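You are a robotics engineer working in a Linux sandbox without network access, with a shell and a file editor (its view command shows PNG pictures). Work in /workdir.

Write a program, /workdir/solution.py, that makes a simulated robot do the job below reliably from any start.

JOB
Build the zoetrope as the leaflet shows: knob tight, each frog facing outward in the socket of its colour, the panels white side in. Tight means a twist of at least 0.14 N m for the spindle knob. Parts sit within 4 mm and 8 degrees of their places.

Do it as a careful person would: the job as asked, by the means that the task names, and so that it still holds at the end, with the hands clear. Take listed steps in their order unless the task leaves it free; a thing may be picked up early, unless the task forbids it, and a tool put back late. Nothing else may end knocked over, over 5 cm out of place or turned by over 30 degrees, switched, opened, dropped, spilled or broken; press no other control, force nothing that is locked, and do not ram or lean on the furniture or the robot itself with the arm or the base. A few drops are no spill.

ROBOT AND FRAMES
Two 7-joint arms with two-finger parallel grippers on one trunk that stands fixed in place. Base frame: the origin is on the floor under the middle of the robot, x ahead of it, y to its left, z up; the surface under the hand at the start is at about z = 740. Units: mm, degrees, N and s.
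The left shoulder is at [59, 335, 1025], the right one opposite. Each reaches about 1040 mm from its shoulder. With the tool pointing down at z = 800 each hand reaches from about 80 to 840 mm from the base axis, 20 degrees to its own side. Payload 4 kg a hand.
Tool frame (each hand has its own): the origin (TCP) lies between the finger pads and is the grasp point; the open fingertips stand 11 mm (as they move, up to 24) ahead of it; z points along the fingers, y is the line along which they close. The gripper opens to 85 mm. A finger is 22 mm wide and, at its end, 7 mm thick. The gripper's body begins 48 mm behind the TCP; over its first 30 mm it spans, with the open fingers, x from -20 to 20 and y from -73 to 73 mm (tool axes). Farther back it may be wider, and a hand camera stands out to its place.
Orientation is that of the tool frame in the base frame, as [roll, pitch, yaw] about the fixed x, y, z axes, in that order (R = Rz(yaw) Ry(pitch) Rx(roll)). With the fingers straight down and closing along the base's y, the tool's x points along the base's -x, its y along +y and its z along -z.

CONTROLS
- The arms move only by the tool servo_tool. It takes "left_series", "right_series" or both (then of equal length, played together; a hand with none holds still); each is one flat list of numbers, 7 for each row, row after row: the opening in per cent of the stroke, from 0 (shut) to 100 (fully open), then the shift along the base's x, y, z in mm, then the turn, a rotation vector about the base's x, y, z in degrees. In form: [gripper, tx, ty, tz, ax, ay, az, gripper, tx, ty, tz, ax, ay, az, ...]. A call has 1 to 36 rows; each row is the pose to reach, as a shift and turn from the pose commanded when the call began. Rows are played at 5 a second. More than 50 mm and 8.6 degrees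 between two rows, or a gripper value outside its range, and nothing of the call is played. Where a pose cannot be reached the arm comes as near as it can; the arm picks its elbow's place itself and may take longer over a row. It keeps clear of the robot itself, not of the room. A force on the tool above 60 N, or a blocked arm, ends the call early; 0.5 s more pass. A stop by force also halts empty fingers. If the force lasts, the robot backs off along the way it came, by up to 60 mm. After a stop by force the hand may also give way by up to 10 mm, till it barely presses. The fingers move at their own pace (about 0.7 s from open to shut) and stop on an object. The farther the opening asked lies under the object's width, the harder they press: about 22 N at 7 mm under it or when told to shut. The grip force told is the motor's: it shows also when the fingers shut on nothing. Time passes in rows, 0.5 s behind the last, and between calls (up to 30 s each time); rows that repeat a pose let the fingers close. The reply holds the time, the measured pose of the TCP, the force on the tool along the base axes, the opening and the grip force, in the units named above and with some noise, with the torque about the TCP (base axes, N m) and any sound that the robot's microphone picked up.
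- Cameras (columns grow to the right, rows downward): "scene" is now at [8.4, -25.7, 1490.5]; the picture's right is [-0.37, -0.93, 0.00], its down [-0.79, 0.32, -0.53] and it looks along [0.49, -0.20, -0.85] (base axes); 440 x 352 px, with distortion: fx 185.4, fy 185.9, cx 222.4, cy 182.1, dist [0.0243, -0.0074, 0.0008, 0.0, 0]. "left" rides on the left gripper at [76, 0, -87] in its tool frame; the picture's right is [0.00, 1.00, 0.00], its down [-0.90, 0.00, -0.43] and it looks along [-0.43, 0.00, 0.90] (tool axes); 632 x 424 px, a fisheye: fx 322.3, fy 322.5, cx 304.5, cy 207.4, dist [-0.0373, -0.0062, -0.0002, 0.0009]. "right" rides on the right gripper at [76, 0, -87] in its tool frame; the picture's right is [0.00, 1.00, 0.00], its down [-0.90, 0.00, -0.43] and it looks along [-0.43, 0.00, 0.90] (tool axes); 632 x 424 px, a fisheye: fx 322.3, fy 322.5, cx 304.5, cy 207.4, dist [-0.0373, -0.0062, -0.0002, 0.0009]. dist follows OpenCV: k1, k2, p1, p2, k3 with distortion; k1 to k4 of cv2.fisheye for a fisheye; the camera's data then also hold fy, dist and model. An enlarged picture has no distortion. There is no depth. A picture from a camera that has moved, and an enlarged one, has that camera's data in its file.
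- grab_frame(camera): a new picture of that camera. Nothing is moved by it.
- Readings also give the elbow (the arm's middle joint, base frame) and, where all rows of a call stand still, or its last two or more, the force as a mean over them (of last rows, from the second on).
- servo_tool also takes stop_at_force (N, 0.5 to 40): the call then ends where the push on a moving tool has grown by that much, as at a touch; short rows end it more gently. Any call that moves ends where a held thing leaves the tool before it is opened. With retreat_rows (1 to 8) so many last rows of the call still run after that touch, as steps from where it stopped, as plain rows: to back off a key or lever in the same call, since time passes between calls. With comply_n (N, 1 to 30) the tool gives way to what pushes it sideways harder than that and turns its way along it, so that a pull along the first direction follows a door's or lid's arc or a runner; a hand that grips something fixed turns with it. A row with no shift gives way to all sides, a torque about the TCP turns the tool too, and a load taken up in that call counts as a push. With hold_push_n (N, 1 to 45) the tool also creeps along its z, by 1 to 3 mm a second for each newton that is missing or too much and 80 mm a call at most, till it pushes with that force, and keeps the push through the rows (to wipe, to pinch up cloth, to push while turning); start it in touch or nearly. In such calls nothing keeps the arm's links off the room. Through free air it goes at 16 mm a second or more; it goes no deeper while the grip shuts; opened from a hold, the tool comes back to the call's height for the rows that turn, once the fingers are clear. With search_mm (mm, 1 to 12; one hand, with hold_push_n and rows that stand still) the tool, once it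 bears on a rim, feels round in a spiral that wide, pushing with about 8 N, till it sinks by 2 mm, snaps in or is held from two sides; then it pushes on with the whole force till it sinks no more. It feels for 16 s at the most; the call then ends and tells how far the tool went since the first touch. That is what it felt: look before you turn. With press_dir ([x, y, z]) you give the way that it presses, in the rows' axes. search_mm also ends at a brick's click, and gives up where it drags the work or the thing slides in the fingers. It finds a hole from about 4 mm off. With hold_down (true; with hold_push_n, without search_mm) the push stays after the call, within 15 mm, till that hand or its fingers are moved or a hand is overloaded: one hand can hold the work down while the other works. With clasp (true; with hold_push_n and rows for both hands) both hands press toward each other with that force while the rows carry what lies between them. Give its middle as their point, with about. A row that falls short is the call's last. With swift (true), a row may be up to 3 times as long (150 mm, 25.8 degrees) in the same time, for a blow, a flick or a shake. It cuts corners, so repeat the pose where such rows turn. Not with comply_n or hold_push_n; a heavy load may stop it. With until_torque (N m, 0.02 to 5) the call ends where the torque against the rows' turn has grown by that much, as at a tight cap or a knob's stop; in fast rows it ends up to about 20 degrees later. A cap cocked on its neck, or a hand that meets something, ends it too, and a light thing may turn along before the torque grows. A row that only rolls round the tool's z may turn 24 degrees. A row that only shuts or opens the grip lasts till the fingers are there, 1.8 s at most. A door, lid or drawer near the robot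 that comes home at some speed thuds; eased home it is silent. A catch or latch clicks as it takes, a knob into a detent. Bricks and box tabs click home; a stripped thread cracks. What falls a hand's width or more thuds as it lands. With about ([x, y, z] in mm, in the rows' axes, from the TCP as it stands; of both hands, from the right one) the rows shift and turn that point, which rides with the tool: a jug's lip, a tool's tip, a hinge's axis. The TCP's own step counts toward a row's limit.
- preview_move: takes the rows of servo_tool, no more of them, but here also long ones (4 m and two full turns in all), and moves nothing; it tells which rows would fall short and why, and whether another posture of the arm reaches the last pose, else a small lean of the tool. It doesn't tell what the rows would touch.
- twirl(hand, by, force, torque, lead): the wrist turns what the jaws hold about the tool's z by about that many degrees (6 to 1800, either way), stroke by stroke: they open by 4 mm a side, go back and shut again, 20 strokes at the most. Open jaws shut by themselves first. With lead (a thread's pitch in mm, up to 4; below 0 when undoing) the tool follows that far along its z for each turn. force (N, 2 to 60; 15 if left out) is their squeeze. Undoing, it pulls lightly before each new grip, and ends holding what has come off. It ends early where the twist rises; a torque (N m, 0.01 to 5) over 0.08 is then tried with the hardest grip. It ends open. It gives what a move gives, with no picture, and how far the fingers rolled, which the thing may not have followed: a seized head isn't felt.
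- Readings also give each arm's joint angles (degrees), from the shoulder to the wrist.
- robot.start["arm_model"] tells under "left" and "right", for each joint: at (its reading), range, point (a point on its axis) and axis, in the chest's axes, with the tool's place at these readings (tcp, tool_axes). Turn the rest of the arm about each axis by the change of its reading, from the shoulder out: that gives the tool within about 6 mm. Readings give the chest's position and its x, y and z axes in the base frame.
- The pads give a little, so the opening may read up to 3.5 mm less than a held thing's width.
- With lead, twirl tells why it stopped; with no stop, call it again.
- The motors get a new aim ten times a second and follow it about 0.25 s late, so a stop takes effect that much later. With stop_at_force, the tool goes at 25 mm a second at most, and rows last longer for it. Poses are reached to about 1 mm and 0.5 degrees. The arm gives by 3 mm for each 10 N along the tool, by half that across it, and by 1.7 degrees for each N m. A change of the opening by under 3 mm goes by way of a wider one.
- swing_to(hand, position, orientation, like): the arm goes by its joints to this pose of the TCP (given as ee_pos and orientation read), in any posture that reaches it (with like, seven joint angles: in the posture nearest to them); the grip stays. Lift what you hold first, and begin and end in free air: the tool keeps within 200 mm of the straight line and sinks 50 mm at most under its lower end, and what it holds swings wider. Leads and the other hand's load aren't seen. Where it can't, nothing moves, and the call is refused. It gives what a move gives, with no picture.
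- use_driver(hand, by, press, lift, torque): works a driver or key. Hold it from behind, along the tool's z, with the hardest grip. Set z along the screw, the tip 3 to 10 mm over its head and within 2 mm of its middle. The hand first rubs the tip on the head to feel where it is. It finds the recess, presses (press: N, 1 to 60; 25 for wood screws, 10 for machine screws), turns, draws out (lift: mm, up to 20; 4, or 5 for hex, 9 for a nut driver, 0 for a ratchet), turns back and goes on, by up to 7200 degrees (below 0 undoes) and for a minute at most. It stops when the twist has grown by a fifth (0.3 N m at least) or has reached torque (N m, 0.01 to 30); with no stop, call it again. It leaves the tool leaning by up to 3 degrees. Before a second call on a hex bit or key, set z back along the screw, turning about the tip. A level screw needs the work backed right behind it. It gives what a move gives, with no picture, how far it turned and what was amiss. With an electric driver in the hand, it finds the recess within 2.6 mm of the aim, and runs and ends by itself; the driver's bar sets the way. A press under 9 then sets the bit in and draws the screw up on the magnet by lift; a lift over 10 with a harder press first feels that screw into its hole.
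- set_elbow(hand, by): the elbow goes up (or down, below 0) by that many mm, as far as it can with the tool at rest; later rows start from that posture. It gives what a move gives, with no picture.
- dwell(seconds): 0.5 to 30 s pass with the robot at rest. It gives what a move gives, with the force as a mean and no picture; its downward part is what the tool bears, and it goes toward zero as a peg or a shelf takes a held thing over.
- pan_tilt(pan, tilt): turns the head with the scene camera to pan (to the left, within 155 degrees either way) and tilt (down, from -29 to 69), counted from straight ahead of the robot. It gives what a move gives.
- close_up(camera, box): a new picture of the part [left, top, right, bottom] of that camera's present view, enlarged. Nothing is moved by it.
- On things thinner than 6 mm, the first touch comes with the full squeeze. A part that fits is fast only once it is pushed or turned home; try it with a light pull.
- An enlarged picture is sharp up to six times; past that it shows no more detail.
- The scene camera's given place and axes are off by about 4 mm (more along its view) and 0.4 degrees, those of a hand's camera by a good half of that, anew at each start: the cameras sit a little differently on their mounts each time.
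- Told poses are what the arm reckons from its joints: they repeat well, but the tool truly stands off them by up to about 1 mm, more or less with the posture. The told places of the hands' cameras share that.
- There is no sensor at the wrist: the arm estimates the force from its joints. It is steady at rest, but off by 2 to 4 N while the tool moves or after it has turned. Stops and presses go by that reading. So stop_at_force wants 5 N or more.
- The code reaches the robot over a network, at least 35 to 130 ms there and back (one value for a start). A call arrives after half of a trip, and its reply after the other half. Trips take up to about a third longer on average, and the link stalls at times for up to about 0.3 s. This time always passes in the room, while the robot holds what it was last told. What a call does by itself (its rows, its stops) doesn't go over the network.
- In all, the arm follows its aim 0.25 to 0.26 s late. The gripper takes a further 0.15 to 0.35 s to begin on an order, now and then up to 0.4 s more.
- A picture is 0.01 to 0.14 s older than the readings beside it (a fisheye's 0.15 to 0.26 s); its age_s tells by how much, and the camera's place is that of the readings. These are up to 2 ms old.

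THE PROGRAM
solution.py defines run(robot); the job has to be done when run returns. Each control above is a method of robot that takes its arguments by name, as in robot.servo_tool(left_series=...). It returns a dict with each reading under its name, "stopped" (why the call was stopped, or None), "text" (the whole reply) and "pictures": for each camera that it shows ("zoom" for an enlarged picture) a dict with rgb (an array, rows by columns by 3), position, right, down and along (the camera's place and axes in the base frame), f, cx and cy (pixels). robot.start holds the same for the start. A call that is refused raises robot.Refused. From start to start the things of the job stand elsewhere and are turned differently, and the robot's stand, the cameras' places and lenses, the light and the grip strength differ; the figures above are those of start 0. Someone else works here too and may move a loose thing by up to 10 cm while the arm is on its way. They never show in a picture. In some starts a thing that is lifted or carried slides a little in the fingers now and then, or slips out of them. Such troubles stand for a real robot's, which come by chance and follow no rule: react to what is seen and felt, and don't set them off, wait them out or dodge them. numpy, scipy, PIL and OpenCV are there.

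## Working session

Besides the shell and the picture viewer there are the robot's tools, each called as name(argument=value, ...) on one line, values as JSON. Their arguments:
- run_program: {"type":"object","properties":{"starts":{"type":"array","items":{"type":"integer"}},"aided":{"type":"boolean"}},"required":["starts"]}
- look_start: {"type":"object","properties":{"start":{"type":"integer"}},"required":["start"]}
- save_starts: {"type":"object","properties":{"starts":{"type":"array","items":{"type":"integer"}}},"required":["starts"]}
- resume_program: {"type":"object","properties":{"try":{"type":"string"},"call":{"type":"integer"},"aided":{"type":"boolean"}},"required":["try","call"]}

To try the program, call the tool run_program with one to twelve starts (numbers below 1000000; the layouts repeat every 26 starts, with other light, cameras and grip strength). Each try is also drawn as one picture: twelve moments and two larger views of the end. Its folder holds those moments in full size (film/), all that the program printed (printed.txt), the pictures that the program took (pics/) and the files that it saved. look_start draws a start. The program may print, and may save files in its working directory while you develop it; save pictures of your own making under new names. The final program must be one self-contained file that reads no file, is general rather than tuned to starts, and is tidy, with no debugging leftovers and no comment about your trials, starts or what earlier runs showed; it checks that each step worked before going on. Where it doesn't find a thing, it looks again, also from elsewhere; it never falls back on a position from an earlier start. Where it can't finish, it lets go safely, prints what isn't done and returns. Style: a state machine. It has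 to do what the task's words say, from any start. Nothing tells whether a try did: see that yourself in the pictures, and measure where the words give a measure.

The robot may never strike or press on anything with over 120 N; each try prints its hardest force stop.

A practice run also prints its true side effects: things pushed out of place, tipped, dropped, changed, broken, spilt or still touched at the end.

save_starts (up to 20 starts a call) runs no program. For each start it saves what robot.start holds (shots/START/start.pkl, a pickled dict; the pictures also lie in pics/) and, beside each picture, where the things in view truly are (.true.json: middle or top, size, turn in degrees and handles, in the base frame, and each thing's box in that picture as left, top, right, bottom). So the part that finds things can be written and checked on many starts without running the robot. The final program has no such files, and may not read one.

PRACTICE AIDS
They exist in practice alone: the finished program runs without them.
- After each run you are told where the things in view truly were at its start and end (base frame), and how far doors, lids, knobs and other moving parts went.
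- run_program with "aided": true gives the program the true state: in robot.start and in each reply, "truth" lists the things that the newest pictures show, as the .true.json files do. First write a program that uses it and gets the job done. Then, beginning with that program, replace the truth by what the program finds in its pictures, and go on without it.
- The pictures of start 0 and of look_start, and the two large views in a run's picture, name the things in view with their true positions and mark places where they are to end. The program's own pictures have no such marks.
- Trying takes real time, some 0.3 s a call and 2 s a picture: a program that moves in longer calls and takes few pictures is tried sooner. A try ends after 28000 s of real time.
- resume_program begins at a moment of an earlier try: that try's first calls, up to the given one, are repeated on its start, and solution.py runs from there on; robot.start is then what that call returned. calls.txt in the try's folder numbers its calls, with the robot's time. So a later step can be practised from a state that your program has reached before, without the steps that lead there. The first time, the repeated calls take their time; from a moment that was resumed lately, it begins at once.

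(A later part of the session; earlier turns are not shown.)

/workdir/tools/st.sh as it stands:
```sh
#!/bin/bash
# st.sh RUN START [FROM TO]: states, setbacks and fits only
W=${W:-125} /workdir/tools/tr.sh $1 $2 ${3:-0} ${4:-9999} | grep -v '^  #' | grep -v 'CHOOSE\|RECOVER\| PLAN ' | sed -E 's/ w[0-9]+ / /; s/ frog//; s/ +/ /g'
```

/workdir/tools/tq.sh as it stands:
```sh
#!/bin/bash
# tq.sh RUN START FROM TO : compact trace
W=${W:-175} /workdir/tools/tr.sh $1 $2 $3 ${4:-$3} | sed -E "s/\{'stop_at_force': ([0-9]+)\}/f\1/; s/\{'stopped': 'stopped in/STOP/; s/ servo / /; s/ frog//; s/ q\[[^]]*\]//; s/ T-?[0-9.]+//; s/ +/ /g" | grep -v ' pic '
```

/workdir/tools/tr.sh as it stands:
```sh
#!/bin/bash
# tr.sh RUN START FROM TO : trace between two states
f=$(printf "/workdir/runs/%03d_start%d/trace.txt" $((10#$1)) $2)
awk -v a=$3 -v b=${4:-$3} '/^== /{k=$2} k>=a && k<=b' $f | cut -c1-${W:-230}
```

```bash
cd /workdir; cat src/50_plan.py; cat src/20_robot.py
```

```text
# --------------------------------------------------------------------------
# Planning: which arm, which grasp, which way
# --------------------------------------------------------------------------

CRUISE = 850.0      # The hand and its load cross the table above this height.
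STANDOFF = 50.0     # A grasp is looked at once more from so far back.
PLAY = 9.0          # The fingers open by so much to let go.


class Way(Enum):
    """What follows when a part has been taken."""

    DIRECT = auto()     # It goes to its seat.
    HANDED = auto()     # The other hand takes it over.
    ASIDE = auto()      # It is put down at a better place.


Plan = namedtuple("Plan", "cost arm grasp way station spin", defaults=(Way.DIRECT, None, 0.0))


def raised(tool, body, height):
    """A tool pose lifted until a body of balls in its frame is above this height."""
    return tool.shifted(UP * max(0.0, height - (tool(body[:, :3])[:, 2] - body[:, 3]).min()))


def laden(opening, part, held):
    """The balls of a gripper and of the part that it holds at this pose in the tool frame."""
    return np.r_[gripper_body(round(opening)), np.c_[held(part.body[:, :3]), part.body[:, 3]]]


def tightness(gap, room):
    """The cost of a pose that leaves this gap to other things and this room to the arm's limits."""
    return np.inf if gap < 1.0 or room < 0 else max(0.0, 8 - gap) + max(0.0, 10 - room) / 3


def cheapest(plans, count):
    return sorted((plan for plan in plans if plan[0] < np.inf), key=lambda plan: plan[0])[:count]


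class Planner:
    def __init__(self, rig, scene):
        self.rig, self.scene = rig, scene

    def route(self, arm, goal, part=None, held=None):
        """Rows that take an arm up, across and down to a pose, clear of everything; None if there is no way."""
        other, start = self.rig.other(arm), arm.pose
        solids = np.r_[self.scene.solids(part), moved(other.pose, gripper_solids(other.width))]
        body = laden(arm.width, part, held) if part else gripper_body(round(max(arm.width, arm.opening)))
        for height, detour in itertools.product(CRUISE + np.array([0, 25, 50, 85, 130, 180]), (0, -130, 130)):
            first, last = raised(start, body, height), raised(goal, body, height)
            across = arm.leg(first, last, PACE / (1 + abs(detour) / 130), arm.joints[6])
            bulge = np.sin(np.pi * eased(len(across))) * detour * min(1.0, len(across) / 18)
            across = [pose.shifted(EX * by) for pose, by in zip(across, bulge)]
            checked = [first, last] + across[::2]
            if arm.room(*checked, winding=False) > -1 and all(clearance(solids, body, at, 15) > 14 for at in checked):
                up, down = arm.leg(start, first, PACE / 2), arm.leg(last, goal, PACE / 2)
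                return up * int(start.gap(first)[0] > 0) + across + down * int(last.gap(goal)[0] > 0)
        return None

    def viewpoints(self, arm, thing, point, distance, baseline=None):
        """Pairs of tool poses, best first, that show a point from two sides."""
        solids, screens, found = self.scene.solids(), self.scene.solids(thing), []
        for yaw, (pitch, aside), farther in itertools.product(
                arm.pose.yaw + np.arange(0, 360, 30), ((0, 0), (0, 14), (-15, 0), (-30, 10)), (0, 50)):
            axes = fingers_down(yaw, pitch)
            middle = Pose(axes, point - axes @ (LENS + (distance + farther) * turn(-EY * aside) @ UP))
            pair = [middle.shifted(side * (axes[:, 1] if baseline is None else baseline)) for side in (-42, 42)]
            room = arm.room(*pair)
            if room > 0:
                gap = min(clearance(solids, gripper_body(STROKE), pose) for pose in pair)
                sight = np.concatenate([np.linspace(point, pose(LENS), 14)[2:] for pose in pair])
                hidden = max(0.0, 22 - distances(screens, sight).min())
                cost = arm.pose.gap(middle)[1] / 40 + (aside - 2 * pitch + farther / 2) / 10 + hidden / 2
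                found.append((tightness(gap - 16, room) + cost, sorted(pair, key=lambda pose: arm.pose.gap(pose)[0])))
        return [pair for _, pair in cheapest(found, 12)]

    def picks(self, part, grasps, count=12, more_solids=None):
        """The best ways to take a part where it is."""
        solids = self.scene.solids(part) if more_solids is None else np.r_[self.scene.solids(part), more_solids]
        covered = clearance(solids, part.body, part.pose.shifted(UP * 20), 1) < 0
        steep = [(grasp.cost + (180 - tool.tilt) / 15 + 10 * covered, grasp, tool) for grasp in grasps
                 for tool in [part.pose @ grasp.tool] if tool.R[2, 2] < -0.75]
        found = []
        for cost, grasp, tool in cheapest(steep, 600):
            if len(found) >= count and cost > found[-1].cost - 4:
                break
            gap = clearance(solids, gripper_body(grasp.opening), tool, 8)
            if gap > 1:
                gap = min([gap, clearance(solids, gripper_body(grasp.width), tool, 8)] + [
                    clearance(solids, gripper_body(grasp.opening), backed(tool, by), 8) for by in (20, STANDOFF)])
                sight = np.linspace(part.place, backed(tool, STANDOFF)(LENS), 30)[5:]
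                cost += max(0.0, 12 - distances(solids, sight).min()) / 2
                lifted = raised(tool, laden(grasp.width, part, grasp.tool.inv()), CRUISE + 25)
                stops = tool, backed(tool, STANDOFF), lifted
                found = cheapest(found + [Plan(cost + 2 * arm.parked + tightness(gap, arm.room(*stops)), arm, grasp)
                                          for arm in self.rig.arms.values() if arm not in part.barred], count)
        return found

    def seatings(self, part, picks, spin, daring):
        """The ways on from these picks into a seat, if the platter is first spun by this angle."""
        scene, found = self.scene, []
        axis = Pose(p=scene.foot.pose.p)
        spun = axis @ Pose(turn(UP * spin)) @ axis.inv()
        built = [thing for thing in scene.parts if thing.fitted]
        solids = np.concatenate([scene.solids(part, *built)] + [moved(spun @ it.pose, it.solids) for it in built])
        for pick, station in itertools.product(picks, scene.stations(part)):
            tool = spun @ self.seat_for(pick.arm, part, station, pick.grasp.tool) @ pick.grasp.tool
            height = CRUISE + (50 if isinstance(part, Panel) else 25)
            room = pick.arm.room(tool, raised(tool, laden(pick.grasp.width, part, pick.grasp.tool.inv()), height))
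            if room + daring > 0:
                gap = clearance(solids, gripper_body(pick.grasp.width + PLAY), tool, 8)
                found.append(pick._replace(cost=pick.cost + tightness(gap + daring, room + daring),
                                           station=station, spin=spin))
        return cheapest(found, 99)

    def seat_for(self, arm, part, station, tool):
        """A part's seat; for a round part, turned so that the arm's last joint is far from its limits."""
        seat = self.scene.seat(part, station)
        if station is None:
            wrist = arm.posture(seat @ tool)[0][6]
            seat = seat @ Pose(turn(UP * arm.sign * (wrist - np.clip(wrist, -90, 90))))
        return seat

    def with_spin(self, part, picks, daring=0.0):
        """The ways into a seat, after the least spin that brings many seats into reach, if one is needed.

        daring is how much of the margins of reach and clearance may be used up.
        """
        def rank(plans):
            spin = plans[0].spin
            return plans[0].cost - 2 * len({plan.station for plan in plans}) + abs(spin) / 60 + (spin > 0)

        plans = self.seatings(part, picks, 0.0, daring)
        if not picks or self.scene.stations(part) == [None] or (plans and plans[0].cost < picks[0].cost + 14):
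            return plans
        options = [self.seatings(part, picks, spin, daring) for spin in np.arange(-180, 180, 22.5) if spin]
        spun = min(filter(None, options), key=rank, default=[])
        return cheapest(plans + [plan._replace(cost=plan.cost + 8) for plan in spun], 99)

    def plans(self, part, aside):
        """The ways, best first, to take a part and build it in, or only to put it aside."""
        def then(way, cost, picks):
            return [pick._replace(cost=pick.cost + cost, way=way) for pick in picks]

        picks = self.picks(part, part.grasps(), 24)
        direct = [] if aside else self.with_spin(part, picks, -0.5)
        if direct or (picks and not isinstance(part, Panel)):
            return direct or then(Way.ASIDE, 30, picks)
        return (then(Way.ASIDE if aside else Way.HANDED, 30, self.picks(part, part.spare_grasps()))
                or then(Way.ASIDE, 40, self.picks(part, part.rough_grasps())))

    def hub_turns(self, arm, spin):
        """Tool poses at which an arm can take the platter's hub and spin it, best first."""
        platter, found = self.scene.platter, []
        solids = self.scene.solids(platter, self.scene.knob)
        for yaw in np.arange(0, 360, 11.25):
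            tool = platter.pose @ Pose(turn(UP * yaw)) @ Platter.HUB_GRASP.tool
            wrist = arm.posture(tool)[0][6]
            room = min(arm.room(tool, tool.shifted(UP * 100)), (168 - abs(wrist - arm.sign * spin)) / 2)
            gap = clearance(solids, gripper_body(Platter.HUB_GRASP.opening), tool, 8)
            found.append((tightness(gap, room) + abs(wrist - arm.joints[6]) / 90, tool))
        return [tool for _, tool in cheapest(found, 6)]

    @staticmethod
    def takeovers(giver, part, held):
        """The grasps, each with its cost, that keep clear of the hand that holds a part."""
        fingers = moved(held.inv(), gripper_solids(giver.width + PLAY))
        return cheapest([(grasp.cost + tightness(clearance(fingers, gripper_body(grasp.opening), grasp.tool) + 1, 10),
                          grasp) for grasp in part.grasps()], 12)

    def meetings(self, giver, part, held):
        """Poses of a part, best first, at which the other hand can take it over, each with that hand's grasp."""
        taker, solids = self.rig.other(giver), self.scene.solids(part)
        grasps, found = self.takeovers(giver, part, held), []
        for rise, slant, roll, x, y in itertools.product((45, 20, 0, 65), (0, 25, -25), range(0, 360, 20),
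                                                         (400, 470), (0, 90, -90)):
            axes = turn(UP * taker.sign * (90 + slant)) @ turn(EY * (90 - rise)) @ turn(UP * roll)
            pose = Pose(axes, (x, y, 980))
            give = pose @ held.inv()
            if give.R[2, 2] < 0.1 and give.R[1, 2] * taker.sign > 0.3:
                room = giver.room(give, backed(give, 2 * STANDOFF))
                for cost, grasp in grasps if room > 3 else ():
                    take = pose @ grasp.tool
                    both = min(room, taker.room(take, backed(take, 2 * STANDOFF)))
                    over_drum = norm((pose.p - self.scene.foot.pose.p)[:2]) < 220
                    found.append((cost + tightness(8, both / 2 - 2) + 3 * over_drum + abs(slant) / 25
                                  + giver.pose.gap(give)[1] / 90, pose, grasp))
        return [(pose, grasp) for _, pose, grasp in cheapest(found, 30)
                if all(clearance(solids, gripper_body(STROKE), pose @ tool) > 25 for tool in (held.inv(), grasp.tool))]

    def in_the_way(self, part):
        """Whether a loose part would be under the platter, or too near it to be taken, once that is on."""
        drum = moved(self.scene.foot.pose, post(Platter.RADIUS + 4, 0, Foot.COLLAR + Platter.RIM))
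        gap = clearance(drum, part.body, part.pose, 60)
        if gap > 50 or gap < 3:
            return gap < 3
        grasps = part.grasps() if part.pose.tilt < 20 else part.spare_grasps()
        return not self.picks(part, grasps, 1, drum)

    def free_spots(self, arm, part, held):
        """Poses, best first, at which a held part can be put down as it is turned now, in reach of both arms."""
        scene, found = self.scene, []
        if isinstance(part, Panel):
            return [part.rack_pose]
        solids = scene.solids(part)
        for spot in scene.work_area():
            under = {scene.ground(at, part) for at in spot + arc(0.6 * part.size, 0, 8)[:, 0]}
            if len(under) == 1 and norm(spot - scene.foot.pose.p) > Platter.RADIUS + 30 + part.size:
                pose = part.pose.shifted((spot - part.place) * (1, 1, 0) + UP * (max(under) - part.lowest(part.pose)))
                tool = pose @ held.inv()
                stops = tool, tool.shifted(UP * 130)
                gap = min(clearance(solids, laden(arm.width + 20, part, held), tool.shifted(UP * 30)) - 21,
                          clearance(solids[solids[:, 11] > max(under)], part.body, pose) - 12)
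                other = min(6.0, tightness(8, self.rig.other(arm).room(*stops, winding=False)))
                found.append((tightness(gap, arm.room(*stops)) + other + norm(spot - part.place) / 60, pose))
        return [pose for _, pose in cheapest(found, 6)]
# --------------------------------------------------------------------------
# The robot: arms, grippers and cameras
# --------------------------------------------------------------------------

SIDES = ("left", "right")
STROKE = 85.0
PACE = 36.0
LENS = np.array([76.0, 0.0, -87.0])


class Setback(Exception):
    """A step did not work; the state machine looks again and repeats it."""


class NoWay(Setback):
    """An arm cannot get to where it is wanted; it has not moved."""


def fingers_down(yaw, pitch=0.0):
    """Tool axes with the camera side at this heading; pitch lowers the camera side."""
    return turn(UP * yaw) @ np.diag([1.0, -1.0, -1.0]) @ turn(-EY * pitch)


def backed(tool, distance):
    """A tool pose drawn back along the fingers."""
    return tool.shifted(-distance * tool.R[:, 2])


def tip_ahead(width):
    """How far the fingertips stand ahead of the TCP at this opening."""
    return np.sqrt(57.15 ** 2 - (width / 2 - 5) ** 2) - 32.4


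def eased(count):
    """Fractions of a move for so many rows, gentle at both ends."""
    t = np.arange(1, count + 1) / count
    return t if count < 4 else t - 0.35 * np.sin(2 * np.pi * t) / (2 * np.pi)


class Camera:
    """One of the three cameras, with the corrections found for its mount and its colour cast."""

    WIDEST = np.array([1.5, 1.0])

    def __init__(self, rig, name):
        self.rig, self.name = rig, name
        self.error, self.cast = Pose(), np.ones(3)
        self.lens = View(rig.robot.start["pictures"][name]) if name in rig.robot.start["pictures"] else self.frame()

    def frame(self):
        self.lens = View(self.rig.robot.grab_frame(camera=self.name)["pictures"][self.name], self.error, self.cast)
        return self.lens

    def balance(self, view, points, colour=(1.0, 1.0, 1.0)):
        """Finds the colour cast from how one of its views shows points of a known colour."""
        pixels = view.project(points)
        seen = view.sample(pixels[view.shows(pixels)])
        seen = seen[(seen.max(1) < 245) & (seen.min(1) > 25)]
        if len(seen) > 20:
            self.cast = np.clip(self.cast * np.median(seen / seen[:, 1:2], 0) / colour, (0.9, 1, 0.7), (1.35, 1, 1.1))

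    def zoom(self, points):
        """A close-up that shows these points, blind where the gripper is."""
        arm, lens = self.rig.arms.get(self.name), self.lens
        if arm:
            lens.told = arm.pose @ arm.mount
        lens.pose = lens.told @ self.error
        ahead = lens.pose.inv()(points)
        flat = np.clip(ahead[:, :2] / np.maximum(ahead[:, 2:], 1.0), -self.WIDEST, self.WIDEST)
        corners = np.sort(lens.project(lens.pose(block(*zip(flat.min(0), flat.max(0)), [1]))), 0)
        box = np.r_[np.clip(corners[1] - 2, 0, lens.size - 20), np.clip(corners[2] + 2, 20, lens.size)]
        box[2:] = np.maximum(box[2:], box[:2] + 20)
        reply = self.rig.robot.close_up(camera=self.name, box=[int(round(b)) for b in box])
        view = View(reply["pictures"]["zoom"], self.error, self.cast)
        return view.without(arm.clouds) if arm else view


class Arm:
    """One arm: its readings, its reach and its moves."""

    def __init__(self, rig, side):
        self.rig, self.side = rig, side
        self.sign = 1.0 if side == "left" else -1.0
        model = rig.robot.start["arm_model"][side]
        joints = np.array(model["point"])
        self.shoulder = np.r_[joints[0, :2], joints[1, 2]] + rig.reading["chest position"]
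        self.upper, self.fore = norm(joints[3] - joints[1]), norm(joints[5] - joints[3])
        self.hand = norm(model["tcp"] - joints[5])
        self.park = Pose(fingers_down(45 * self.sign), (270, 550 * self.sign, 1110))
        self.opening = min(STROKE, self.width)
        self.camera = Camera(rig, side)
        self.mount = self.pose.inv() @ self.camera.lens.told

    def _read(self, name):
        return np.array(self.rig.reading[f"{self.side}_{name}"], float)

    @property
    def pose(self):
        axes = Rotation.from_euler("xyz", self._read("orientation"), degrees=True).as_matrix()
        return Pose(axes, self._read("ee_pos"))

    @property
    def width(self):
        return float(self._read("grip_width"))

    @property
    def joints(self):
        return self._read("joint angles")

    @property
    def clouds(self):
        """The convex pieces of the gripper, without its camera."""
        return [self.pose(block(*(np.linspace(*span, 5) for span in box[:3]))) for box in jaw_boxes(self.width)]

    def steady_torque(self, count):
        """The torque about the vertical, as the mean of so many readings."""
        return np.mean([self.rig.call("dwell", seconds=0.5)[f"{self.side}_torque"][2] for _ in range(count)])

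    # Kinematics, with the elbow straight up and the links' small sideways offsets left out.

    def posture(self, pose):
        """The joint angles for a pose, and how much farther the arm could stretch."""
        wrist = pose.p - self.hand * pose.R[:, 2] - self.shoulder
        upper, fore = self.upper, self.fore
        bend = np.arccos(np.clip((wrist @ wrist - upper ** 2 - fore ** 2) / (2 * upper * fore), -1, 1))
        lean = angle_between(UP, wrist) - heading([upper + fore * np.cos(bend), fore * np.sin(bend)])
        hand = (turn(UP * heading(wrist)) @ turn(EY * (lean + np.degrees(bend)))).T @ pose.R
        joints = [-self.sign * heading(wrist), lean, 0.0, np.degrees(bend), self.sign * heading(hand[:, 2]),
                  angle_between(UP, hand[:, 2]), -self.sign * heading(hand[2])]
        return np.array(joints), upper + fore - norm(wrist)

    def room(self, *poses, winding=True):
        """How far, in about degrees, the arm stays from its limits at these poses; below 0 they are out of reach."""
        rooms = []
        for pose in poses:
            q, stretch = self.posture(pose)
            rooms += [120 - abs(q[1]), 142 - q[3], (150 - abs(q[4])) / 2, 113 - q[5], q[5] - 12, (stretch - 4) / 2]
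            if winding:
                rooms.append((168 - abs(q[6])) / 2)
        return min(rooms)

    def leg(self, start, end, pace=PACE, wrist=None):
        """The rows of a straight move. Given the last joint's angle, it turns the way that keeps it in range."""
        lean = angle_between(start.R[:, 2], end.R[:, 2]) * unit(np.cross(start.R[:, 2], end.R[:, 2]))
        roll = turn_vector((turn(lean) @ start.R).T @ end.R)[2]

        def at(t):
            return Pose(turn(lean * t) @ start.R @ turn(UP * roll * t), start.p + t * (end.p - start.p))

        if wrist is not None:
            for t in np.linspace(0, 1, 9):
                wrist += wrap(self.posture(at(t))[0][6] - wrist)
            if abs(wrist) > 180:
                roll -= 360 * np.sign(wrist) * self.sign
        count = int(np.ceil(max(norm(end.p - start.p) / pace, np.hypot(norm(lean), roll) / 6.2, 1)))
        return [at(t) for t in eased(count)]

    # Moves.

    def _series(self, rows, origin):
        series, last = [], np.zeros(3)
        for pose in rows:
            short = turn_vector(pose.R @ origin.R.T)
            last = min(short, short - 360 * unit(short), key=lambda vector: norm(vector - last))
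            series += [100 * self.opening / STROKE, *(pose.p - origin.p), *last]
        return {f"{self.side}_series": [float(value) for value in series]}

    def way_home(self):
        """Rows that lead up, over everything on the table, to the parking place."""
        x, y, z = self.pose.p
        high = Pose(self.pose.R, (min(x, 430.0), y, max(z, 1080.0)))
        return self.leg(self.pose, high) + self.leg(high, self.park, wrist=self.joints[6])

    def can_follow(self, rows, onward):
        """Asks the robot whether it can go through these rows from where it is, and on through some more poses."""
        some = [rows[int(k)] for k in np.linspace(0, len(rows) - 1, min(len(rows), 24))] + onward
        try:
            reply = self.rig.robot.preview_move(**self._series(some, self.pose))
        except self.rig.robot.Refused:
            return False
        return "fall short" not in reply["text"]

    def play(self, rows, origin=None, **options):
        """One servo call through these rows; origin is the pose taken as commanded now."""
        return self.rig.call("servo_tool", **self._series(rows, origin or self.pose), **options)

    def follow(self, rows, again=True):
        """Goes through free air and comes to rest at the last row."""
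        origin, waiting = self.pose, rows + rows[-1:]
        while waiting:
            batch = list(itertools.takewhile(lambda pose: origin.gap(pose)[1] < 165, waiting[:36]))
            stopped = self.play(batch, origin)["stopped"]
            if stopped:
                raise Setback(f"the {self.side} arm {stopped}")
            origin, waiting = batch[-1], waiting[len(batch):]
        distance, angle = self.pose.gap(origin)
        if distance > 2.5 or angle > 1.5:
            if not again or norm(self._read("contact_force")) > 10:
                raise Setback(f"the {self.side} arm fell short by {distance:.0f} mm and {angle:.0f} degrees")
            self.follow(self.leg(self.pose, origin), again=False)

    def move(self, target, pace=PACE):
        self.follow(self.leg(self.pose, target, pace))

    def feel(self, target, force, step=2.0):
        """Goes straight toward a pose until it touches something; tells whether it did."""
        return bool(self.play(self.leg(self.pose, target, step)[:36], stop_at_force=force)["stopped"])

    def grip(self, opening):
        self.opening = min(opening, STROKE)
        self.play([self.pose] * 4)

    def swing(self, target):
        """Goes by the joints to a pose, and into the posture that the kinematics above describe."""
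        self.rig.call("swing_to", hand=self.side, position=target.p.tolist(), like=self.posture(target)[0].tolist(),
                      orientation=Rotation.from_matrix(target.R).as_euler("xyz", degrees=True).tolist())

    @property
    def drift(self):
        """How far the shoulder or the wrist has slipped toward its mirrored posture."""
        return 180.0 if self.joints[5] < 0 else abs(self.joints[0] - self.posture(self.pose)[0][0])

    @property
    def parked(self):
        return self.pose.gap(self.park)[0] < 10


class Rig:
    """The robot with its latest readings."""

    def __init__(self, robot):
        self.robot = robot
        self.reading = dict(robot.start)
        self.arms = {}
        for side in SIDES:
            self.arms[side] = Arm(self, side)
        self.head = Camera(self, "scene")

    def call(self, control, **arguments):
        reply = getattr(self.robot, control)(**arguments)
        self.reading.update(reply)
        return reply

    def other(self, arm):
        return self.arms["left" if arm.side == "right" else "right"]
```

```bash
cd /workdir; W=260 tools/tq.sh 22 4 84 85; echo; W=260 tools/tq.sh 22 23 20 24;  echo; W=260 tools/tq.sh 22 16 35 37; tools/st.sh 22 23 0 22
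```

```text
== 84 PICK blue left t972.4 w1208 [386.7 332.5 740.0] y-11.1 t0.0 m0.94 c8.8 st5 spin0.0
 #482 t976.3 l [269.6,550.6,1110.0] [179.9,-0.2,45.1] F[-0.5,-0.6,-0.8] w16.8 
 #483 t980.5 swing l [269.7,549.6,1110.5] [179.8,0.0,45.1] F[-0.7,-0.1,-1.4] w16.8 
 #485 t983.6 l [387.6,332.6,861.0] [-180.0,0.0,-11.1] F[-0.3,-0.4,-1.4] w16.8 
 #486 t985.6 l [387.5,332.8,861.0] [-180.0,-0.1,-11.1] F[-0.4,-0.5,-1.2] w44.1 
 refit m0.92 d[-0.7 -0.4 0. ] r[-0. 0. -0.3] tip [-0.7 -0.4 0. ]
 #488 t987.5 l [387.0,332.9,846.2] [-180.0,0.0,-11.1] F[-1.0,0.2,-0.6] w44.1 
 #489 t989.7 l [387.0,332.5,816.5] [179.9,0.0,-10.6] F[0.3,-0.2,-0.7] w44.1 f8 
 #490 t990.9 l [387.2,333.3,811.3] [-180.0,0.0,-10.6] F[-0.1,0.4,-0.4] w44.1 f8 
 #491 t992.9 l [387.2,333.4,811.4] [-179.7,-0.1,-10.6] F[-0.1,0.9,-0.6] w27.5 
 #492 t994.9 l [387.0,332.8,831.7] [-179.7,-0.1,-10.6] F[0.5,-1.1,1.2] w0.0 f20 STOP row 5 (left hand): the held thing left the tool; the commanded pose is now the ','heard': 'thud'
!! pick: the blue does not come free
== 85 RECOVER blue left t994.9 w1237 [386.0 333.0 740.0] y-10.8 t0.0 m0.94 
 #493 t996.7 l [387.2,332.5,881.4] [-179.7,-0.1,-10.6] F[-1.1,-0.6,0.7] w0.0 

== 20 LOCATE knob right t209.9 w293 [262.8 -438.6 751.0] y-0.0 t0.0 m0.69 
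 #112 t213.6 r [297.6,-518.4,892.9] [179.9,0.0,85.2] F[-0.8,-1.8,1.2] w40.3 
 #114 t215.1 r [215.0,-510.0,892.7] [-180.0,0.1,84.7] F[-1.2,-0.1,0.0] w40.3 
== 21 PLAN knob right t215.1 w299 [263.1 -438.8 750.6] y0.0 t0.0 m0.69 
== 22 PICK knob right t215.1 w300 [263.1 -438.8 750.6] y0.0 t0.0 m0.69 c50.7 stNone spin0.0
 #117 t221.2 r [290.8,-439.1,827.2] [-179.5,24.9,0.2] F[-0.7,-1.0,0.4] w40.3 
 #118 t222.6 r [290.8,-439.1,827.2] [-179.5,24.9,0.2] F[-0.7,-1.1,0.1] w37.7 
 refit m0.67 d[-2.4 -0.4 -0. ] r[ 0. 0.1 -0.1] tip [-2.4 -0.4 -0. ]
 #120 t224.2 r [281.7,-438.0,813.2] [-180.0,25.1,0.0] F[-0.8,-0.9,-1.0] w37.7 
 #121 t226.4 r [270.6,-438.5,786.8] [-180.0,25.1,0.5] F[-0.2,-0.2,0.4] w37.7 f8 
 #122 t227.6 r [267.1,-438.4,781.8] [179.8,24.6,-0.1] F[0.3,0.1,0.4] w37.7 f8 
 #123 t229.4 r [267.1,-438.8,781.8] [179.8,24.6,-0.1] F[-0.1,0.4,1.4] w27.8 
 #124 t231.0 r [267.2,-438.6,801.5] [179.8,24.6,-0.1] F[-0.1,-0.6,-0.2] w27.8 f20 
== 23 SET_ASIDE knob right t231.0 w312 [260.7 -438.4 750.6] y0.1 t0.1 m0.69 
 #126 t234.3 r [294.3,-444.8,859.9] [179.8,24.6,-0.1] F[1.3,-1.1,0.5] w0.0 STOP row 9 (right hand): the held thing left the tool; the commanded pose is now the','heard': 'thud,thud'}
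!! set_aside: the right arm stopped in row 9 (right hand): the held thing left the tool; the commanded pose is now the measured one
== 24 RECOVER knob right t234.3 w315 [260.8 -438.8 770.3] y-0.0 t0.2 m0.69 
 #127 t236.1 r [314.5,-443.9,905.4] [179.8,24.6,-0.1] F[0.1,-0.6,0.2] w0.0 

== 35 PICK red left t492.5 w586 [461.2 255.2 740.0] y-14.4 t0.0 m0.95 c12.8 st0 spin0.0
 #214 t497.0 l [461.9,255.8,830.4] [-179.7,0.0,76.0] F[1.5,0.2,0.0] w37.2 
 #215 t498.7 l [461.9,255.4,830.6] [-179.7,0.0,76.0] F[1.4,-0.1,-0.5] w50.0 
 refit m1.00 d[-0.4 0.4 0. ] r[-0.1 -0.1 -0.3] tip [-0.5 0.4 0. ]
 #217 t500.4 l [462.1,254.5,815.6] [179.7,-0.1,76.0] F[0.5,-0.6,0.7] w50.0 {'heard': 'thud'}
 #218 t502.6 l [462.7,254.6,785.8] [-179.8,-0.1,76.0] F[0.3,-0.1,-0.1] w50.0 f8 
 #219 t503.7 l [462.6,254.4,780.7] [179.7,0.4,76.0] F[-0.2,0.5,-0.9] w50.0 f8 
 #220 t505.7 l [462.5,254.3,780.6] [179.7,0.4,76.0] F[-0.2,0.5,-0.8] w0.0 
!! pick: the fingers shut to 0 mm, which is not the red
== 36 RECOVER red left t505.7 w596 [461.4 254.6 740.0] y-14.0 t0.1 m0.95 
 #221 t507.4 l [462.2,254.4,831.0] [179.6,0.4,76.0] F[0.1,0.3,-1.3] w0.0 
== 37 CHOOSE red left t507.4 w597 [461.4 254.6 740.0] y-14.0 t0.1 m0.95 
== 0 PREPARE right t0 
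 mount_error m0.99 [-0.0 2.4 -0.3] y0.0 t0.2
 mount_error m0.93 [0.7 2.5 -0.2] y0.1 t0.1
 mount_error m1.00 [1.0 1.0 -0.5] y-0.0 t0.4
 mount_error m0.97 [0.7 1.2 -0.6] y0.1 t0.3
== 1 SURVEY right t20.5 
 foot [401.7 -151.1 741.1] y0.0 t0.0
== 3 LOCATE yellow left t51.5 [390.4 -66.3 788.6] y-81.1 t140.5 m0.83 
== 5 PICK yellow left t68.3 [404.9 -66.7 763.1] y4.2 t98.1 m0.87 c38.6 stNone spin0.0
 refit m0.85 d[-0.7 -1. -0.1] r[-0. 0. 0.3] tip [-0.7 -0.8 -0.1]
== 6 SET_ASIDE yellow left t87.2 [404.4 -65.7 763.2] y3.6 t98.2 m0.87 
== 8 LOCATE teal left t104.0 [277.2 -130.9 740.0] y-19.8 t0.0 m0.88 
== 10 PICK teal left t109.2 [276.3 -130.3 740.0] y-20.2 t0.0 m0.91 c30.0 stNone spin0.0
 refit m1.00 d[-2.1 0.7 0. ] r[-0. -0.2 -0.1] tip [-2.3 0.8 0. ]
== 11 SET_ASIDE teal left t128.8 [278.7 -130.4 740.0] y-20.2 t0.2 m0.91 
 refit m0.91 d[ 0.1 -0. 0.3] r[ 0. -0.2 -0. ] tip [-0.1 -0. 0.3]
== 13 LOCATE platter right t146.0 [435.4 -521.1 751.0] y-177.0 t0.0 m0.00 
 foot [401.6 -151.3 740.8] y0.0 t0.0
== 15 PICK platter right t170.9 [436.1 -527.2 751.7] y-177.5 t0.3 m0.86 c0.5 stNone spin0.0
 refit m0.91 d[-0.8 0.7 0.4] r[-0.4 0.4 -0. ] tip [-0.7 0.8 0.4]
== 16 CARRY platter right t189.8 [437.2 -527.5 751.3] y-177.5 t0.2 m0.86 
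 refit m0.92 d[ 1.3 -0.1 17.3] r[0.2 0.1 0.2] tip [ 1.3 -0.2 17.3]
 refit m0.92 d[-0.1 -0.1 -0. ] r[-0. -0.1 -0. ] tip [-0.2 -0.1 -0. ]
== 17 INSERT platter right t197.1 [401.9 -151.2 836.7] y-177.7 t0.2 m0.86 c0.0 stNone spin0.0
== 18 RELEASE platter right t205.2 [402.2 -151.4 772.3] y-177.7 t0.1 m0.86 
 refit m0.91 d[ 0.8 -0.3 0.6] r[ 0.1 0.1 -0. ] tip [ 0.8 -0.4 0.6]
== 20 LOCATE knob right t209.9 [262.8 -438.6 751.0] y-0.0 t0.0 m0.69 
== 22 PICK knob right t215.1 [263.1 -438.8 750.6] y0.0 t0.0 m0.69 c50.7 stNone spin0.0
 refit m0.67 d[-2.4 -0.4 -0. ] r[ 0. 0.1 -0.1] tip [-2.4 -0.4 -0. ]
```

```bash
cd /workdir; cat src/30_parts.py
```

```text
# --------------------------------------------------------------------------
# The things on the table, each in its own frame: origin under its middle, z up
# --------------------------------------------------------------------------

TABLE, BOARD = 740.0, 11.0
STATIONS = [Pose.upright((0, 0, 0), 45 * k) for k in range(8)]

Grasp = namedtuple("Grasp", "tool opening width cost leeway")


def pinch(point, yaw, pitch, depth, opening, width, cost=0.0, leeway=4.5):
    """A grasp whose fingertips reach past a point by this depth and shut to this width, within the leeway."""
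    axes = fingers_down(yaw, pitch)
    return Grasp(Pose(axes, np.add(point, axes[:, 2] * (depth - tip_ahead(width)))), opening, width, cost, leeway)


def flanks(radius, low, high, bearing, count):
    """The two sides of an upright cylinder seen from this bearing."""
    return np.concatenate([segment(level(bearing + side) * radius + UP * low,
                                   level(bearing + side) * radius + UP * high, count) for side in (90, -90)])


class Thing:
    """Something with a pose (None while unknown), edges to fit and solids to keep clear of."""

    name = ""
    pose = None
    lines = solids = None

    def edges(self, pose, view):
        return self.lines


class Board(Thing):
    name = "platter's board"
    lines = rectangle(153, 139, BOARD, 16, 16)
    solids = solid((-153, 153), (-139, 139), (-20, BOARD))


class Rack(Thing):
    """The board with the panels' row of slots along its x and eight small holders beside them."""

    name = "rack"
    SLOTS = [Pose(p=(38 * (k - 3.5), 0, BOARD)) for k in range(8)]
    HOLDERS = [Pose(p=(x, y, BOARD)) for x in (-111, -37, 37, 111) for y in (-100, -175)]
    lines = np.concatenate([placed(Pose(p=-87.5 * EY), Board.lines)]
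                           + [placed(holder, rectangle(8, 8, 12, 2, 2)) for holder in HOLDERS]
                           + [segment(slot((0, y, 55)), slot((0, y, 100)), 3) for slot in SLOTS for y in (-38, 38)])
    solids = np.concatenate([moved(Pose(p=-87.5 * EY), Board.solids)]
                            + [solid((-8, 8), (-8, 8), (0, 12), frame=holder) for holder in HOLDERS]
                            + [solid((-6, 6), (-42, 42), (0, 14), frame=slot) for slot in SLOTS])


class Leaflet(Thing):
    """A tent card; the origin is the middle of its front edge."""

    name = "leaflet"
    PAPER = (1.01, 1.0, 0.96)
    FACE = Pose(turn(-60 * EY)) @ Pose(p=151 * EX)
    CLOUD = FACE(block(np.linspace(-155, 155, 9), np.linspace(-215, 215, 13), [0]))
    lines = placed(FACE, rectangle(151, 210.5, 0, 14, 18))
    solids = np.concatenate([solid((-151, 151), (-211, 211), (-40, 0), frame=FACE),
                             solid((140, 305), (-211, 211), (0, 262))])


class Foot(Thing):
    name = "foot"
    RADIUS, COLLAR, SPINDLE = 87.0, 32.0, 82.0
    COLLAR_CLOUD = np.concatenate([arc(26, 20, 16)[:, 0], arc(26, COLLAR, 16)[:, 0]])
    lines = np.concatenate([arc(RADIUS, 15, 36, 0, 220), arc(RADIUS, 3, 14, 180, 100), arc(22.7, COLLAR, 16)])
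    solids = np.concatenate([post(RADIUS, 0, 15), post(65, 0, 22), post(23, 0, COLLAR), post(4, 0, SPINDLE)])

    def edges(self, pose, view):
        bearing = heading(pose.inv()(view.pose.p))
        return np.concatenate([arc(self.RADIUS, 15, 40, bearing + 180, 220), arc(22.7, self.COLLAR, 30, bearing, 240),
                               flanks(3.95, self.COLLAR, 72, bearing, 10), arc(2.0, self.SPINDLE, 10)])


class Part(Thing):
    """A thing that is built in.

    clouds are its convex pieces and body is a set of balls that fills it. All
    of it lies within size of its middle, and it is held at its handle. It goes
    into its seat along its z, by travel from where it enters. A fit with at
    least the merit sure counts as having found it. misses are the places where
    it was looked for in vain, and barred are the arms that found no way to it.
    """

    clouds = body = middle = handle = station = None
    size, travel, sure = 0.0, 0.0, 0.0
    merit, setbacks = 0.0, 0
    misses = barred = ()
    fitted = False

    @property
    def place(self):
        return self.pose(self.middle)

    def grasps(self):
        """The grasps, in its own frame, with which it can be built in."""
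        raise NotImplementedError

    def spare_grasps(self):
        """Grasps that leave room for the other hand to take it over."""
        return []

    def rough_grasps(self):
        """Grasps from above, however it lies now, that will do for moving it to a free place."""
        points, found = self.pose(self.body[:, :3] + self.body[:, 3:] * globe(40)[:, None]).reshape(-1, 3), []
        for yaw, pitch, depth in itertools.product(range(0, 360, 15), (0, -25, 25), (8, 3)):
            along, across, _ = ((points - self.place) @ fingers_down(yaw)).T
            low, high = np.sort(across[abs(along) < 11])[[0, -1]]
            middle, width = self.place + fingers_down(yaw)[:, 1] * (low + high) / 2, round(high - low)
            if width < STROKE / 2:
                grasp = pinch(middle, yaw, pitch, depth, width + 10, width, (width - depth) / 3, 10)
                found.append(grasp._replace(tool=self.pose.inv() @ grasp.tool))
        return found

    def lowest(self, pose):
        return min(pose(cloud)[:, 2].min() for cloud in self.clouds)


class Platter(Part):
    name = "platter"
    RADIUS, FLOOR, RIM, HUB = 119.0, 6.0, 22.0, 40.0
    SOCKETS = [station @ Pose(p=(66, 0, 6)) for station in STATIONS]
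    SLOTS = [station @ Pose.upright((106, 0, 6), 180) for station in STATIONS]
    SOCKET = block((-12, 12), (-12, 12), (0, 12))
    SOCKET_LINES = np.concatenate([rectangle(10.85, 10.85, 11, 6, 6), rectangle(5.75, 5.75, 11, 3, 3)])
    SLOT_LINES = rectangle(5.3, 41.3, 16, 2, 12)
    HUB_GRASP = pinch(UP * HUB, 0, 0, 10, 42, 31.8)
    middle = handle = UP * 20
    size, travel, sure = 120.0, 50.0, 0.45

    def __init__(self):
        self.lines = np.concatenate([placed(socket, self.SOCKET_LINES) for socket in self.SOCKETS]
                                    + [placed(slot, self.SLOT_LINES) for slot in self.SLOTS])
        self.solids = np.concatenate([post(self.RADIUS, 0, self.FLOOR), post(16, 0, self.HUB)]
                                     + [solid((-11, 11), (-11, 11), (0, 11), frame=socket) for socket in self.SOCKETS]
                                     + [solid((-5.3, 5.3), (-42, 42), (0, 16), frame=slot) for slot in self.SLOTS])
        self.clouds = [np.concatenate([arc(self.RADIUS, z, 40)[:, 0] for z in (0, self.RIM)])]
        centres = np.concatenate([arc(radius, 11, radius // 3)[:, 0] for radius in (108, 80, 50, 25)])
        self.body = np.c_[centres, np.full(len(centres), 11.0)]

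    def grasps(self):
        return [pinch(UP * self.HUB, yaw, 0, 28, 58, 31.8) for yaw in np.arange(22.5, 360, 45)]


class Knob(Part):
    """A knurled nut with a closed cap on top and a neck below."""

    name, tints = "knob", ("brass", "yellow")
    middle = handle = UP * 16.5
    size, travel, sure = 25.0, 9.0, 0.55
    LEAD, HEIGHT = 1.25, 26.0
    PROFILE = ((13.6, 9.6), (13.7, 22.0), (13.5, 23.0), (8.25, HEIGHT))
    UPPER_RINGS, LOWER_RINGS = [(8.25, HEIGHT), (12.5, 23.75)], [(7.6, 0.4), (4.3, 0), (3.4, 1.5)]
    clouds = [np.concatenate([arc(radius, z, 60)[:, 0] for radius, z in PROFILE]),
              np.concatenate([arc(7.9, z, 40)[:, 0] for z in (0.4, 10)])]
    solids = np.concatenate([post(13.7, 9.5, 26), post(7.7, 0, 10)])
    body = np.array([(0, 0, 16.5, 14), (0, 0, 7, 7.5)])

    def edges(self, pose, view):
        above = unit(pose.inv()(view.pose.p))[2]
        rings = self.UPPER_RINGS if above > 0.3 else self.LOWER_RINGS if above < -0.3 else []
        return np.concatenate([silhouette(self.clouds, pose, view, 2.0)] + [arc(*ring, 20) for ring in rings])

    def grasps(self):
        return [pinch(self.middle, yaw, 0, depth, opening, 27.8, (45 - opening + 6 - depth) / 4)
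                for yaw in range(0, 360, 20) for depth, opening in ((6, 45), (6, 37), (2, 37))]

    def spare_grasps(self):
        return [pinch(UP * z, yaw, pitch, depth, 29, 15.4) for yaw in range(0, 360, 15)
                for pitch, z, depth in ((180, 0, 7.5), (90, -3.5, 7), (-90, -3.5, 7))]


class Frog(Part):
    """A frog on a square stem, looking along its x. Each colour shows another moment of the hop."""

    PITCHES = (0, 14, 12, 6, 0, -6, -12, -10)
    STEMS = (27.1, 35.7, 47.9, 58.6, 63.5, 57.2, 46.0, 33.9)
    LEGS = (6.75, 8.1, 10.25, 10.5, 10.2, 10.25, 10.1, 8.0)
    TRUNK = np.array([15.3, 12.35, 9.45])
    size, travel, sure = 50.0, 11.0, 0.7

    def __init__(self, station):
        self.station, self.colour = station, COLOURS[station]
        self.name = f"{self.colour} frog"
        self.tints = ("yellow", "brass") if self.colour == "yellow" else (self.colour,)
        stem, leg = self.STEMS[station], self.LEGS[station]
        self.middle = self.handle = np.array([0.9, 0, stem])
        self.trunk = trunk = Pose(turn(-EY * self.PITCHES[station]), self.middle)
        self.skin = [trunk(lump(0, self.TRUNK, 900, 3.2)), block((-4, 4), (-4, 4), (0, stem))]
        self.eyes = []
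        self.solids = [solid((-4, 4), (-4, 4), (0, stem)), solid((-15.3, 15.3), (-12.4, 12.4), (-10, 9.5), 8, trunk)]
        beads = [(x, y, 0, 9.5) for x in (-6, 6) for y in (-3.2, 3.2)]
        for side in (-1, 1):
            self.skin += [trunk(lump((10.5, 9 * side, -7.9), (3.8, 2.85, 4.5), 120)),
                          trunk(lump((-9, 10.5 * side, -leg), (9, 4.2, leg), 300))]
            self.eyes += [trunk(lump((8, 7 * side, 10.7), 4.7, 200))]
            self.solids += [solid((-17, -1), 10.5 * side + np.array([-4, 4]), (1 - 2 * leg, 0), 4, trunk),
                            moved(trunk @ Pose(p=(8, 7 * side, 0)), post(4.7, 0, 15.2))]
            beads += [(-9 + x, 10.5 * side, z * (leg - 4) - leg, 4.2) for x, z in ((-5, 0), (4, 0), (0, -1), (0, 0))]
            beads += [(10.5, 9 * side, -8.5, 3.6)]
        beads = np.array(beads + [(8, -7, 10.7, 4.7), (8, 7, 10.7, 4.7)])
        self.body = np.r_[balls((0, 0), (0, 0), (0, stem - 5), 4.5), np.c_[trunk(beads[:, :3]), beads[:, 3]]]
        self.clouds, self.solids = self.skin + self.eyes, np.concatenate(self.solids)
        self.bare = min(cloud[:, 2].min() for cloud in self.skin[2:])

    def behind_trunk(self, points, eye):
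        sight = points + np.arange(0, 32, 2.0)[:, None, None] * unit(eye - points)
        return np.linalg.norm(self.trunk.inv()(sight) / self.TRUNK, 3.2, -1).min(0) < 1.02

    def skin_edges(self, pose, view, lookalikes=()):
        """The outline of the skin, except in front of things of the same colour."""
        return silhouette(self.skin, pose, view, 1.6, self.eyes + [pose.inv()(cloud) for cloud in lookalikes])

    def edges(self, pose, view, lookalikes=()):
        rims = silhouette(self.eyes, pose, view, 1.6)
        rims = rims[~self.behind_trunk(rims[:, 0], pose.inv()(view.pose.p))]
        return np.r_[self.skin_edges(pose, view, lookalikes), rims]

    def grasps(self):
        return [pinch(self.middle, yaw, pitch, 10, width + play, width, cost + more + (17 - play) / 4)
                for yaw, width, cost in ((0, 26.5, 0), (180, 26.5, 0), (90, 33, 7), (270, 33, 7))
                for pitch, more in ((0, 0), (15, 2), (30, 6), (-15, 7), (-30, 14)) for play in (17, 10)]

    def spare_grasps(self):
        highest = max(5.0, self.bare - 15)
        found = []
        for yaw, pitch, depth in itertools.product(range(0, 360, 15), range(-180, 180, 15), (7, 4.5, 2.5, 1)):
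            if abs(pitch) >= 60:
                cost = abs(wrap(yaw, 90)) / 10 + abs(abs(pitch) - 90) / 30 + (7 - depth) / 2
                found += [pinch(UP * z, yaw, pitch, depth, 22, 8, cost + (highest - z) / 8)
                          for z in np.arange(highest, -3, -6.0)]
        return found


class Panel(Part):
    """A panel whose white side looks along its x. Its two ends are alike."""

    HALF, HEIGHT = 38.0, 100.0
    middle, handle = UP * 50, UP * 92
    size, travel, sure = 72.0, 16.0, 0.5
    CORNERS = np.array([(0, -HALF, 0), (0, HALF, 0), (0, HALF, HEIGHT), (0, -HALF, HEIGHT)])
    WHITE = placed(Pose(turn(90 * EY), middle), rectangle(48, 36, 2, 12, 12))
    clouds = [block((-2, 2), (-HALF, HALF), (0, HEIGHT))]
    solids = solid((-2, 2), (-HALF, HALF), (0, HEIGHT))
    body = balls((0, 0), (-HALF, HALF), (0, HEIGHT), 5.0)

    def __init__(self, number):
        self.name = f"panel {number + 1}"
        self.rack_pose = None

    def sunk(self, pose):
        """Up to what height a slot may hide it."""
        return self.travel if pose.tilt < 15 and pose.p[2] < TABLE + Foot.COLLAR + Platter.RIM else -np.inf

    def profile(self, eye):
        """The corners that show, in their order, from a point in its plane; none from any other point."""
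        if abs(unit(eye - self.middle)[0]) > 0.1:
            return []
        corners = self.CORNERS[np.argsort(np.cross(unit(self.CORNERS - eye), self.middle - eye)[:, 0])]
        return corners[((eye - corners) * (corners - self.middle) > 0).any(1)]

    def edges(self, pose, view):
        """Seen edge on, its corners count much."""
        eye = pose.inv()(view.pose.p)
        edges = np.concatenate([silhouette(self.clouds, pose, view, 3.0)]
                               + [segment(corner - EX, corner + EX, 16) for corner in self.profile(eye)]
                               + [self.WHITE] * int(unit(eye - self.middle)[0] > 0.1))
        return edges[edges[:, 0, 2] > self.sunk(pose)]

    def grasps(self):
        return [pinch(self.handle, yaw, pitch, 13, 20, 4, pitch / 4, 2) for yaw in (90, 270) for pitch in (0, 12, 24)]

    def spare_grasps(self):
        across = [pinch(UP * z, yaw, side * 90 + lean, depth, STROKE, 2 * self.HALF,
                        abs(z - 50) / 8 + abs(lean) / 5 + (8 - depth) / 2)
                  for z in (50, 35, 20) for yaw in (0, 180) for side in (-1, 1) for lean in (0, -20, 20, -40, 40)
                  for depth in (8, 4, 0.7)]
        pinches = [pinch((0, self.HALF * np.sin(np.radians(yaw)) * side, z), yaw, pitch, 20, 22, 4, leeway=2)
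                   for yaw in (90, 270) for side, z, pitch in ((0, 0, 180), (1, 35, 90), (-1, 35, -90),
                                                               (1, 0, 135), (-1, 0, -135))]
        return across + pinches


def finger_boxes(opening):
    """The fingers in the tool frame, as spans along x, y and z and the size of balls to fill them."""
    tip, inner = tip_ahead(opening), opening / 2
    return [(xs, sorted(side * np.array(ys)), zs, radius) for side in (-1, 1) for xs, ys, zs, radius in (
        ((-11, 11), (inner, inner + 6.5), (tip - 37.5, tip), 3.25),
        ((-8, 8), (inner + 4, inner + 13.5), (tip - 45, tip - 7), 4.75),
        ((-19, 19), (inner + 2, inner + 32), (-75, tip - 41), 9))]


def jaw_boxes(opening):
    """The fingers and the gripper's body."""
    return finger_boxes(opening) + [
        ((-20, 20), (-46, 46), (-100, -48), 13), ((-20, 20), (-73, 73), (-100, -68), 13),
        ((-55, -30), (-17, 17), (-122, -80), 12), ((-38, 38), (-38, 38), (-175, -97), 25)]


def gripper_boxes(opening):
    """The fingers, the gripper's body, the camera and the wrist."""
    return jaw_boxes(opening) + [((63, 97), (-17, 17), (-117, -83), 12), ((30, 80), (-45, 45), (-175, -128), 20),
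                                 ((-48, 48), (-48, 48), (-370, -150), 48)]


@functools.lru_cache(None)
def gripper_body(opening):
    return np.concatenate([balls(*box) for box in gripper_boxes(opening)])


def gripper_solids(opening):
    return np.concatenate([solid(*box[:3]) for box in gripper_boxes(opening)])


def pad_points(width):
    """Points on the grey sides of the fingers' pads that face the hand camera, in the tool frame."""
    across = width / 2 + np.arange(2, 6)
    return block([11], np.r_[across, -across], tip_ahead(width) - np.arange(10, 34, 2))


def finger_edges(side, width):
    """The edges of one finger's pad, in the tool frame, as the hand camera sees them."""
    tip, inner = tip_ahead(width), width / 2
    lines = [((11, 6.5, -6), (11, 6.5, -37.4), 10), ((9.7, 0.8, -1.65), (9.7, 5.7, -1.65), 8),
             ((4, 0, 0), (-4, 0, 0), 6), ((-11, 0, -7), (-11, 0, -24), 10),
             ((11, 2.3, -37.45), (11, 5.7, -37.45), 3)]
    return np.concatenate([segment(*((np.add(end, (0, inner, tip)) * (1, side, 1)) for end in (a, b)), count)
                           for a, b, count in lines])
```

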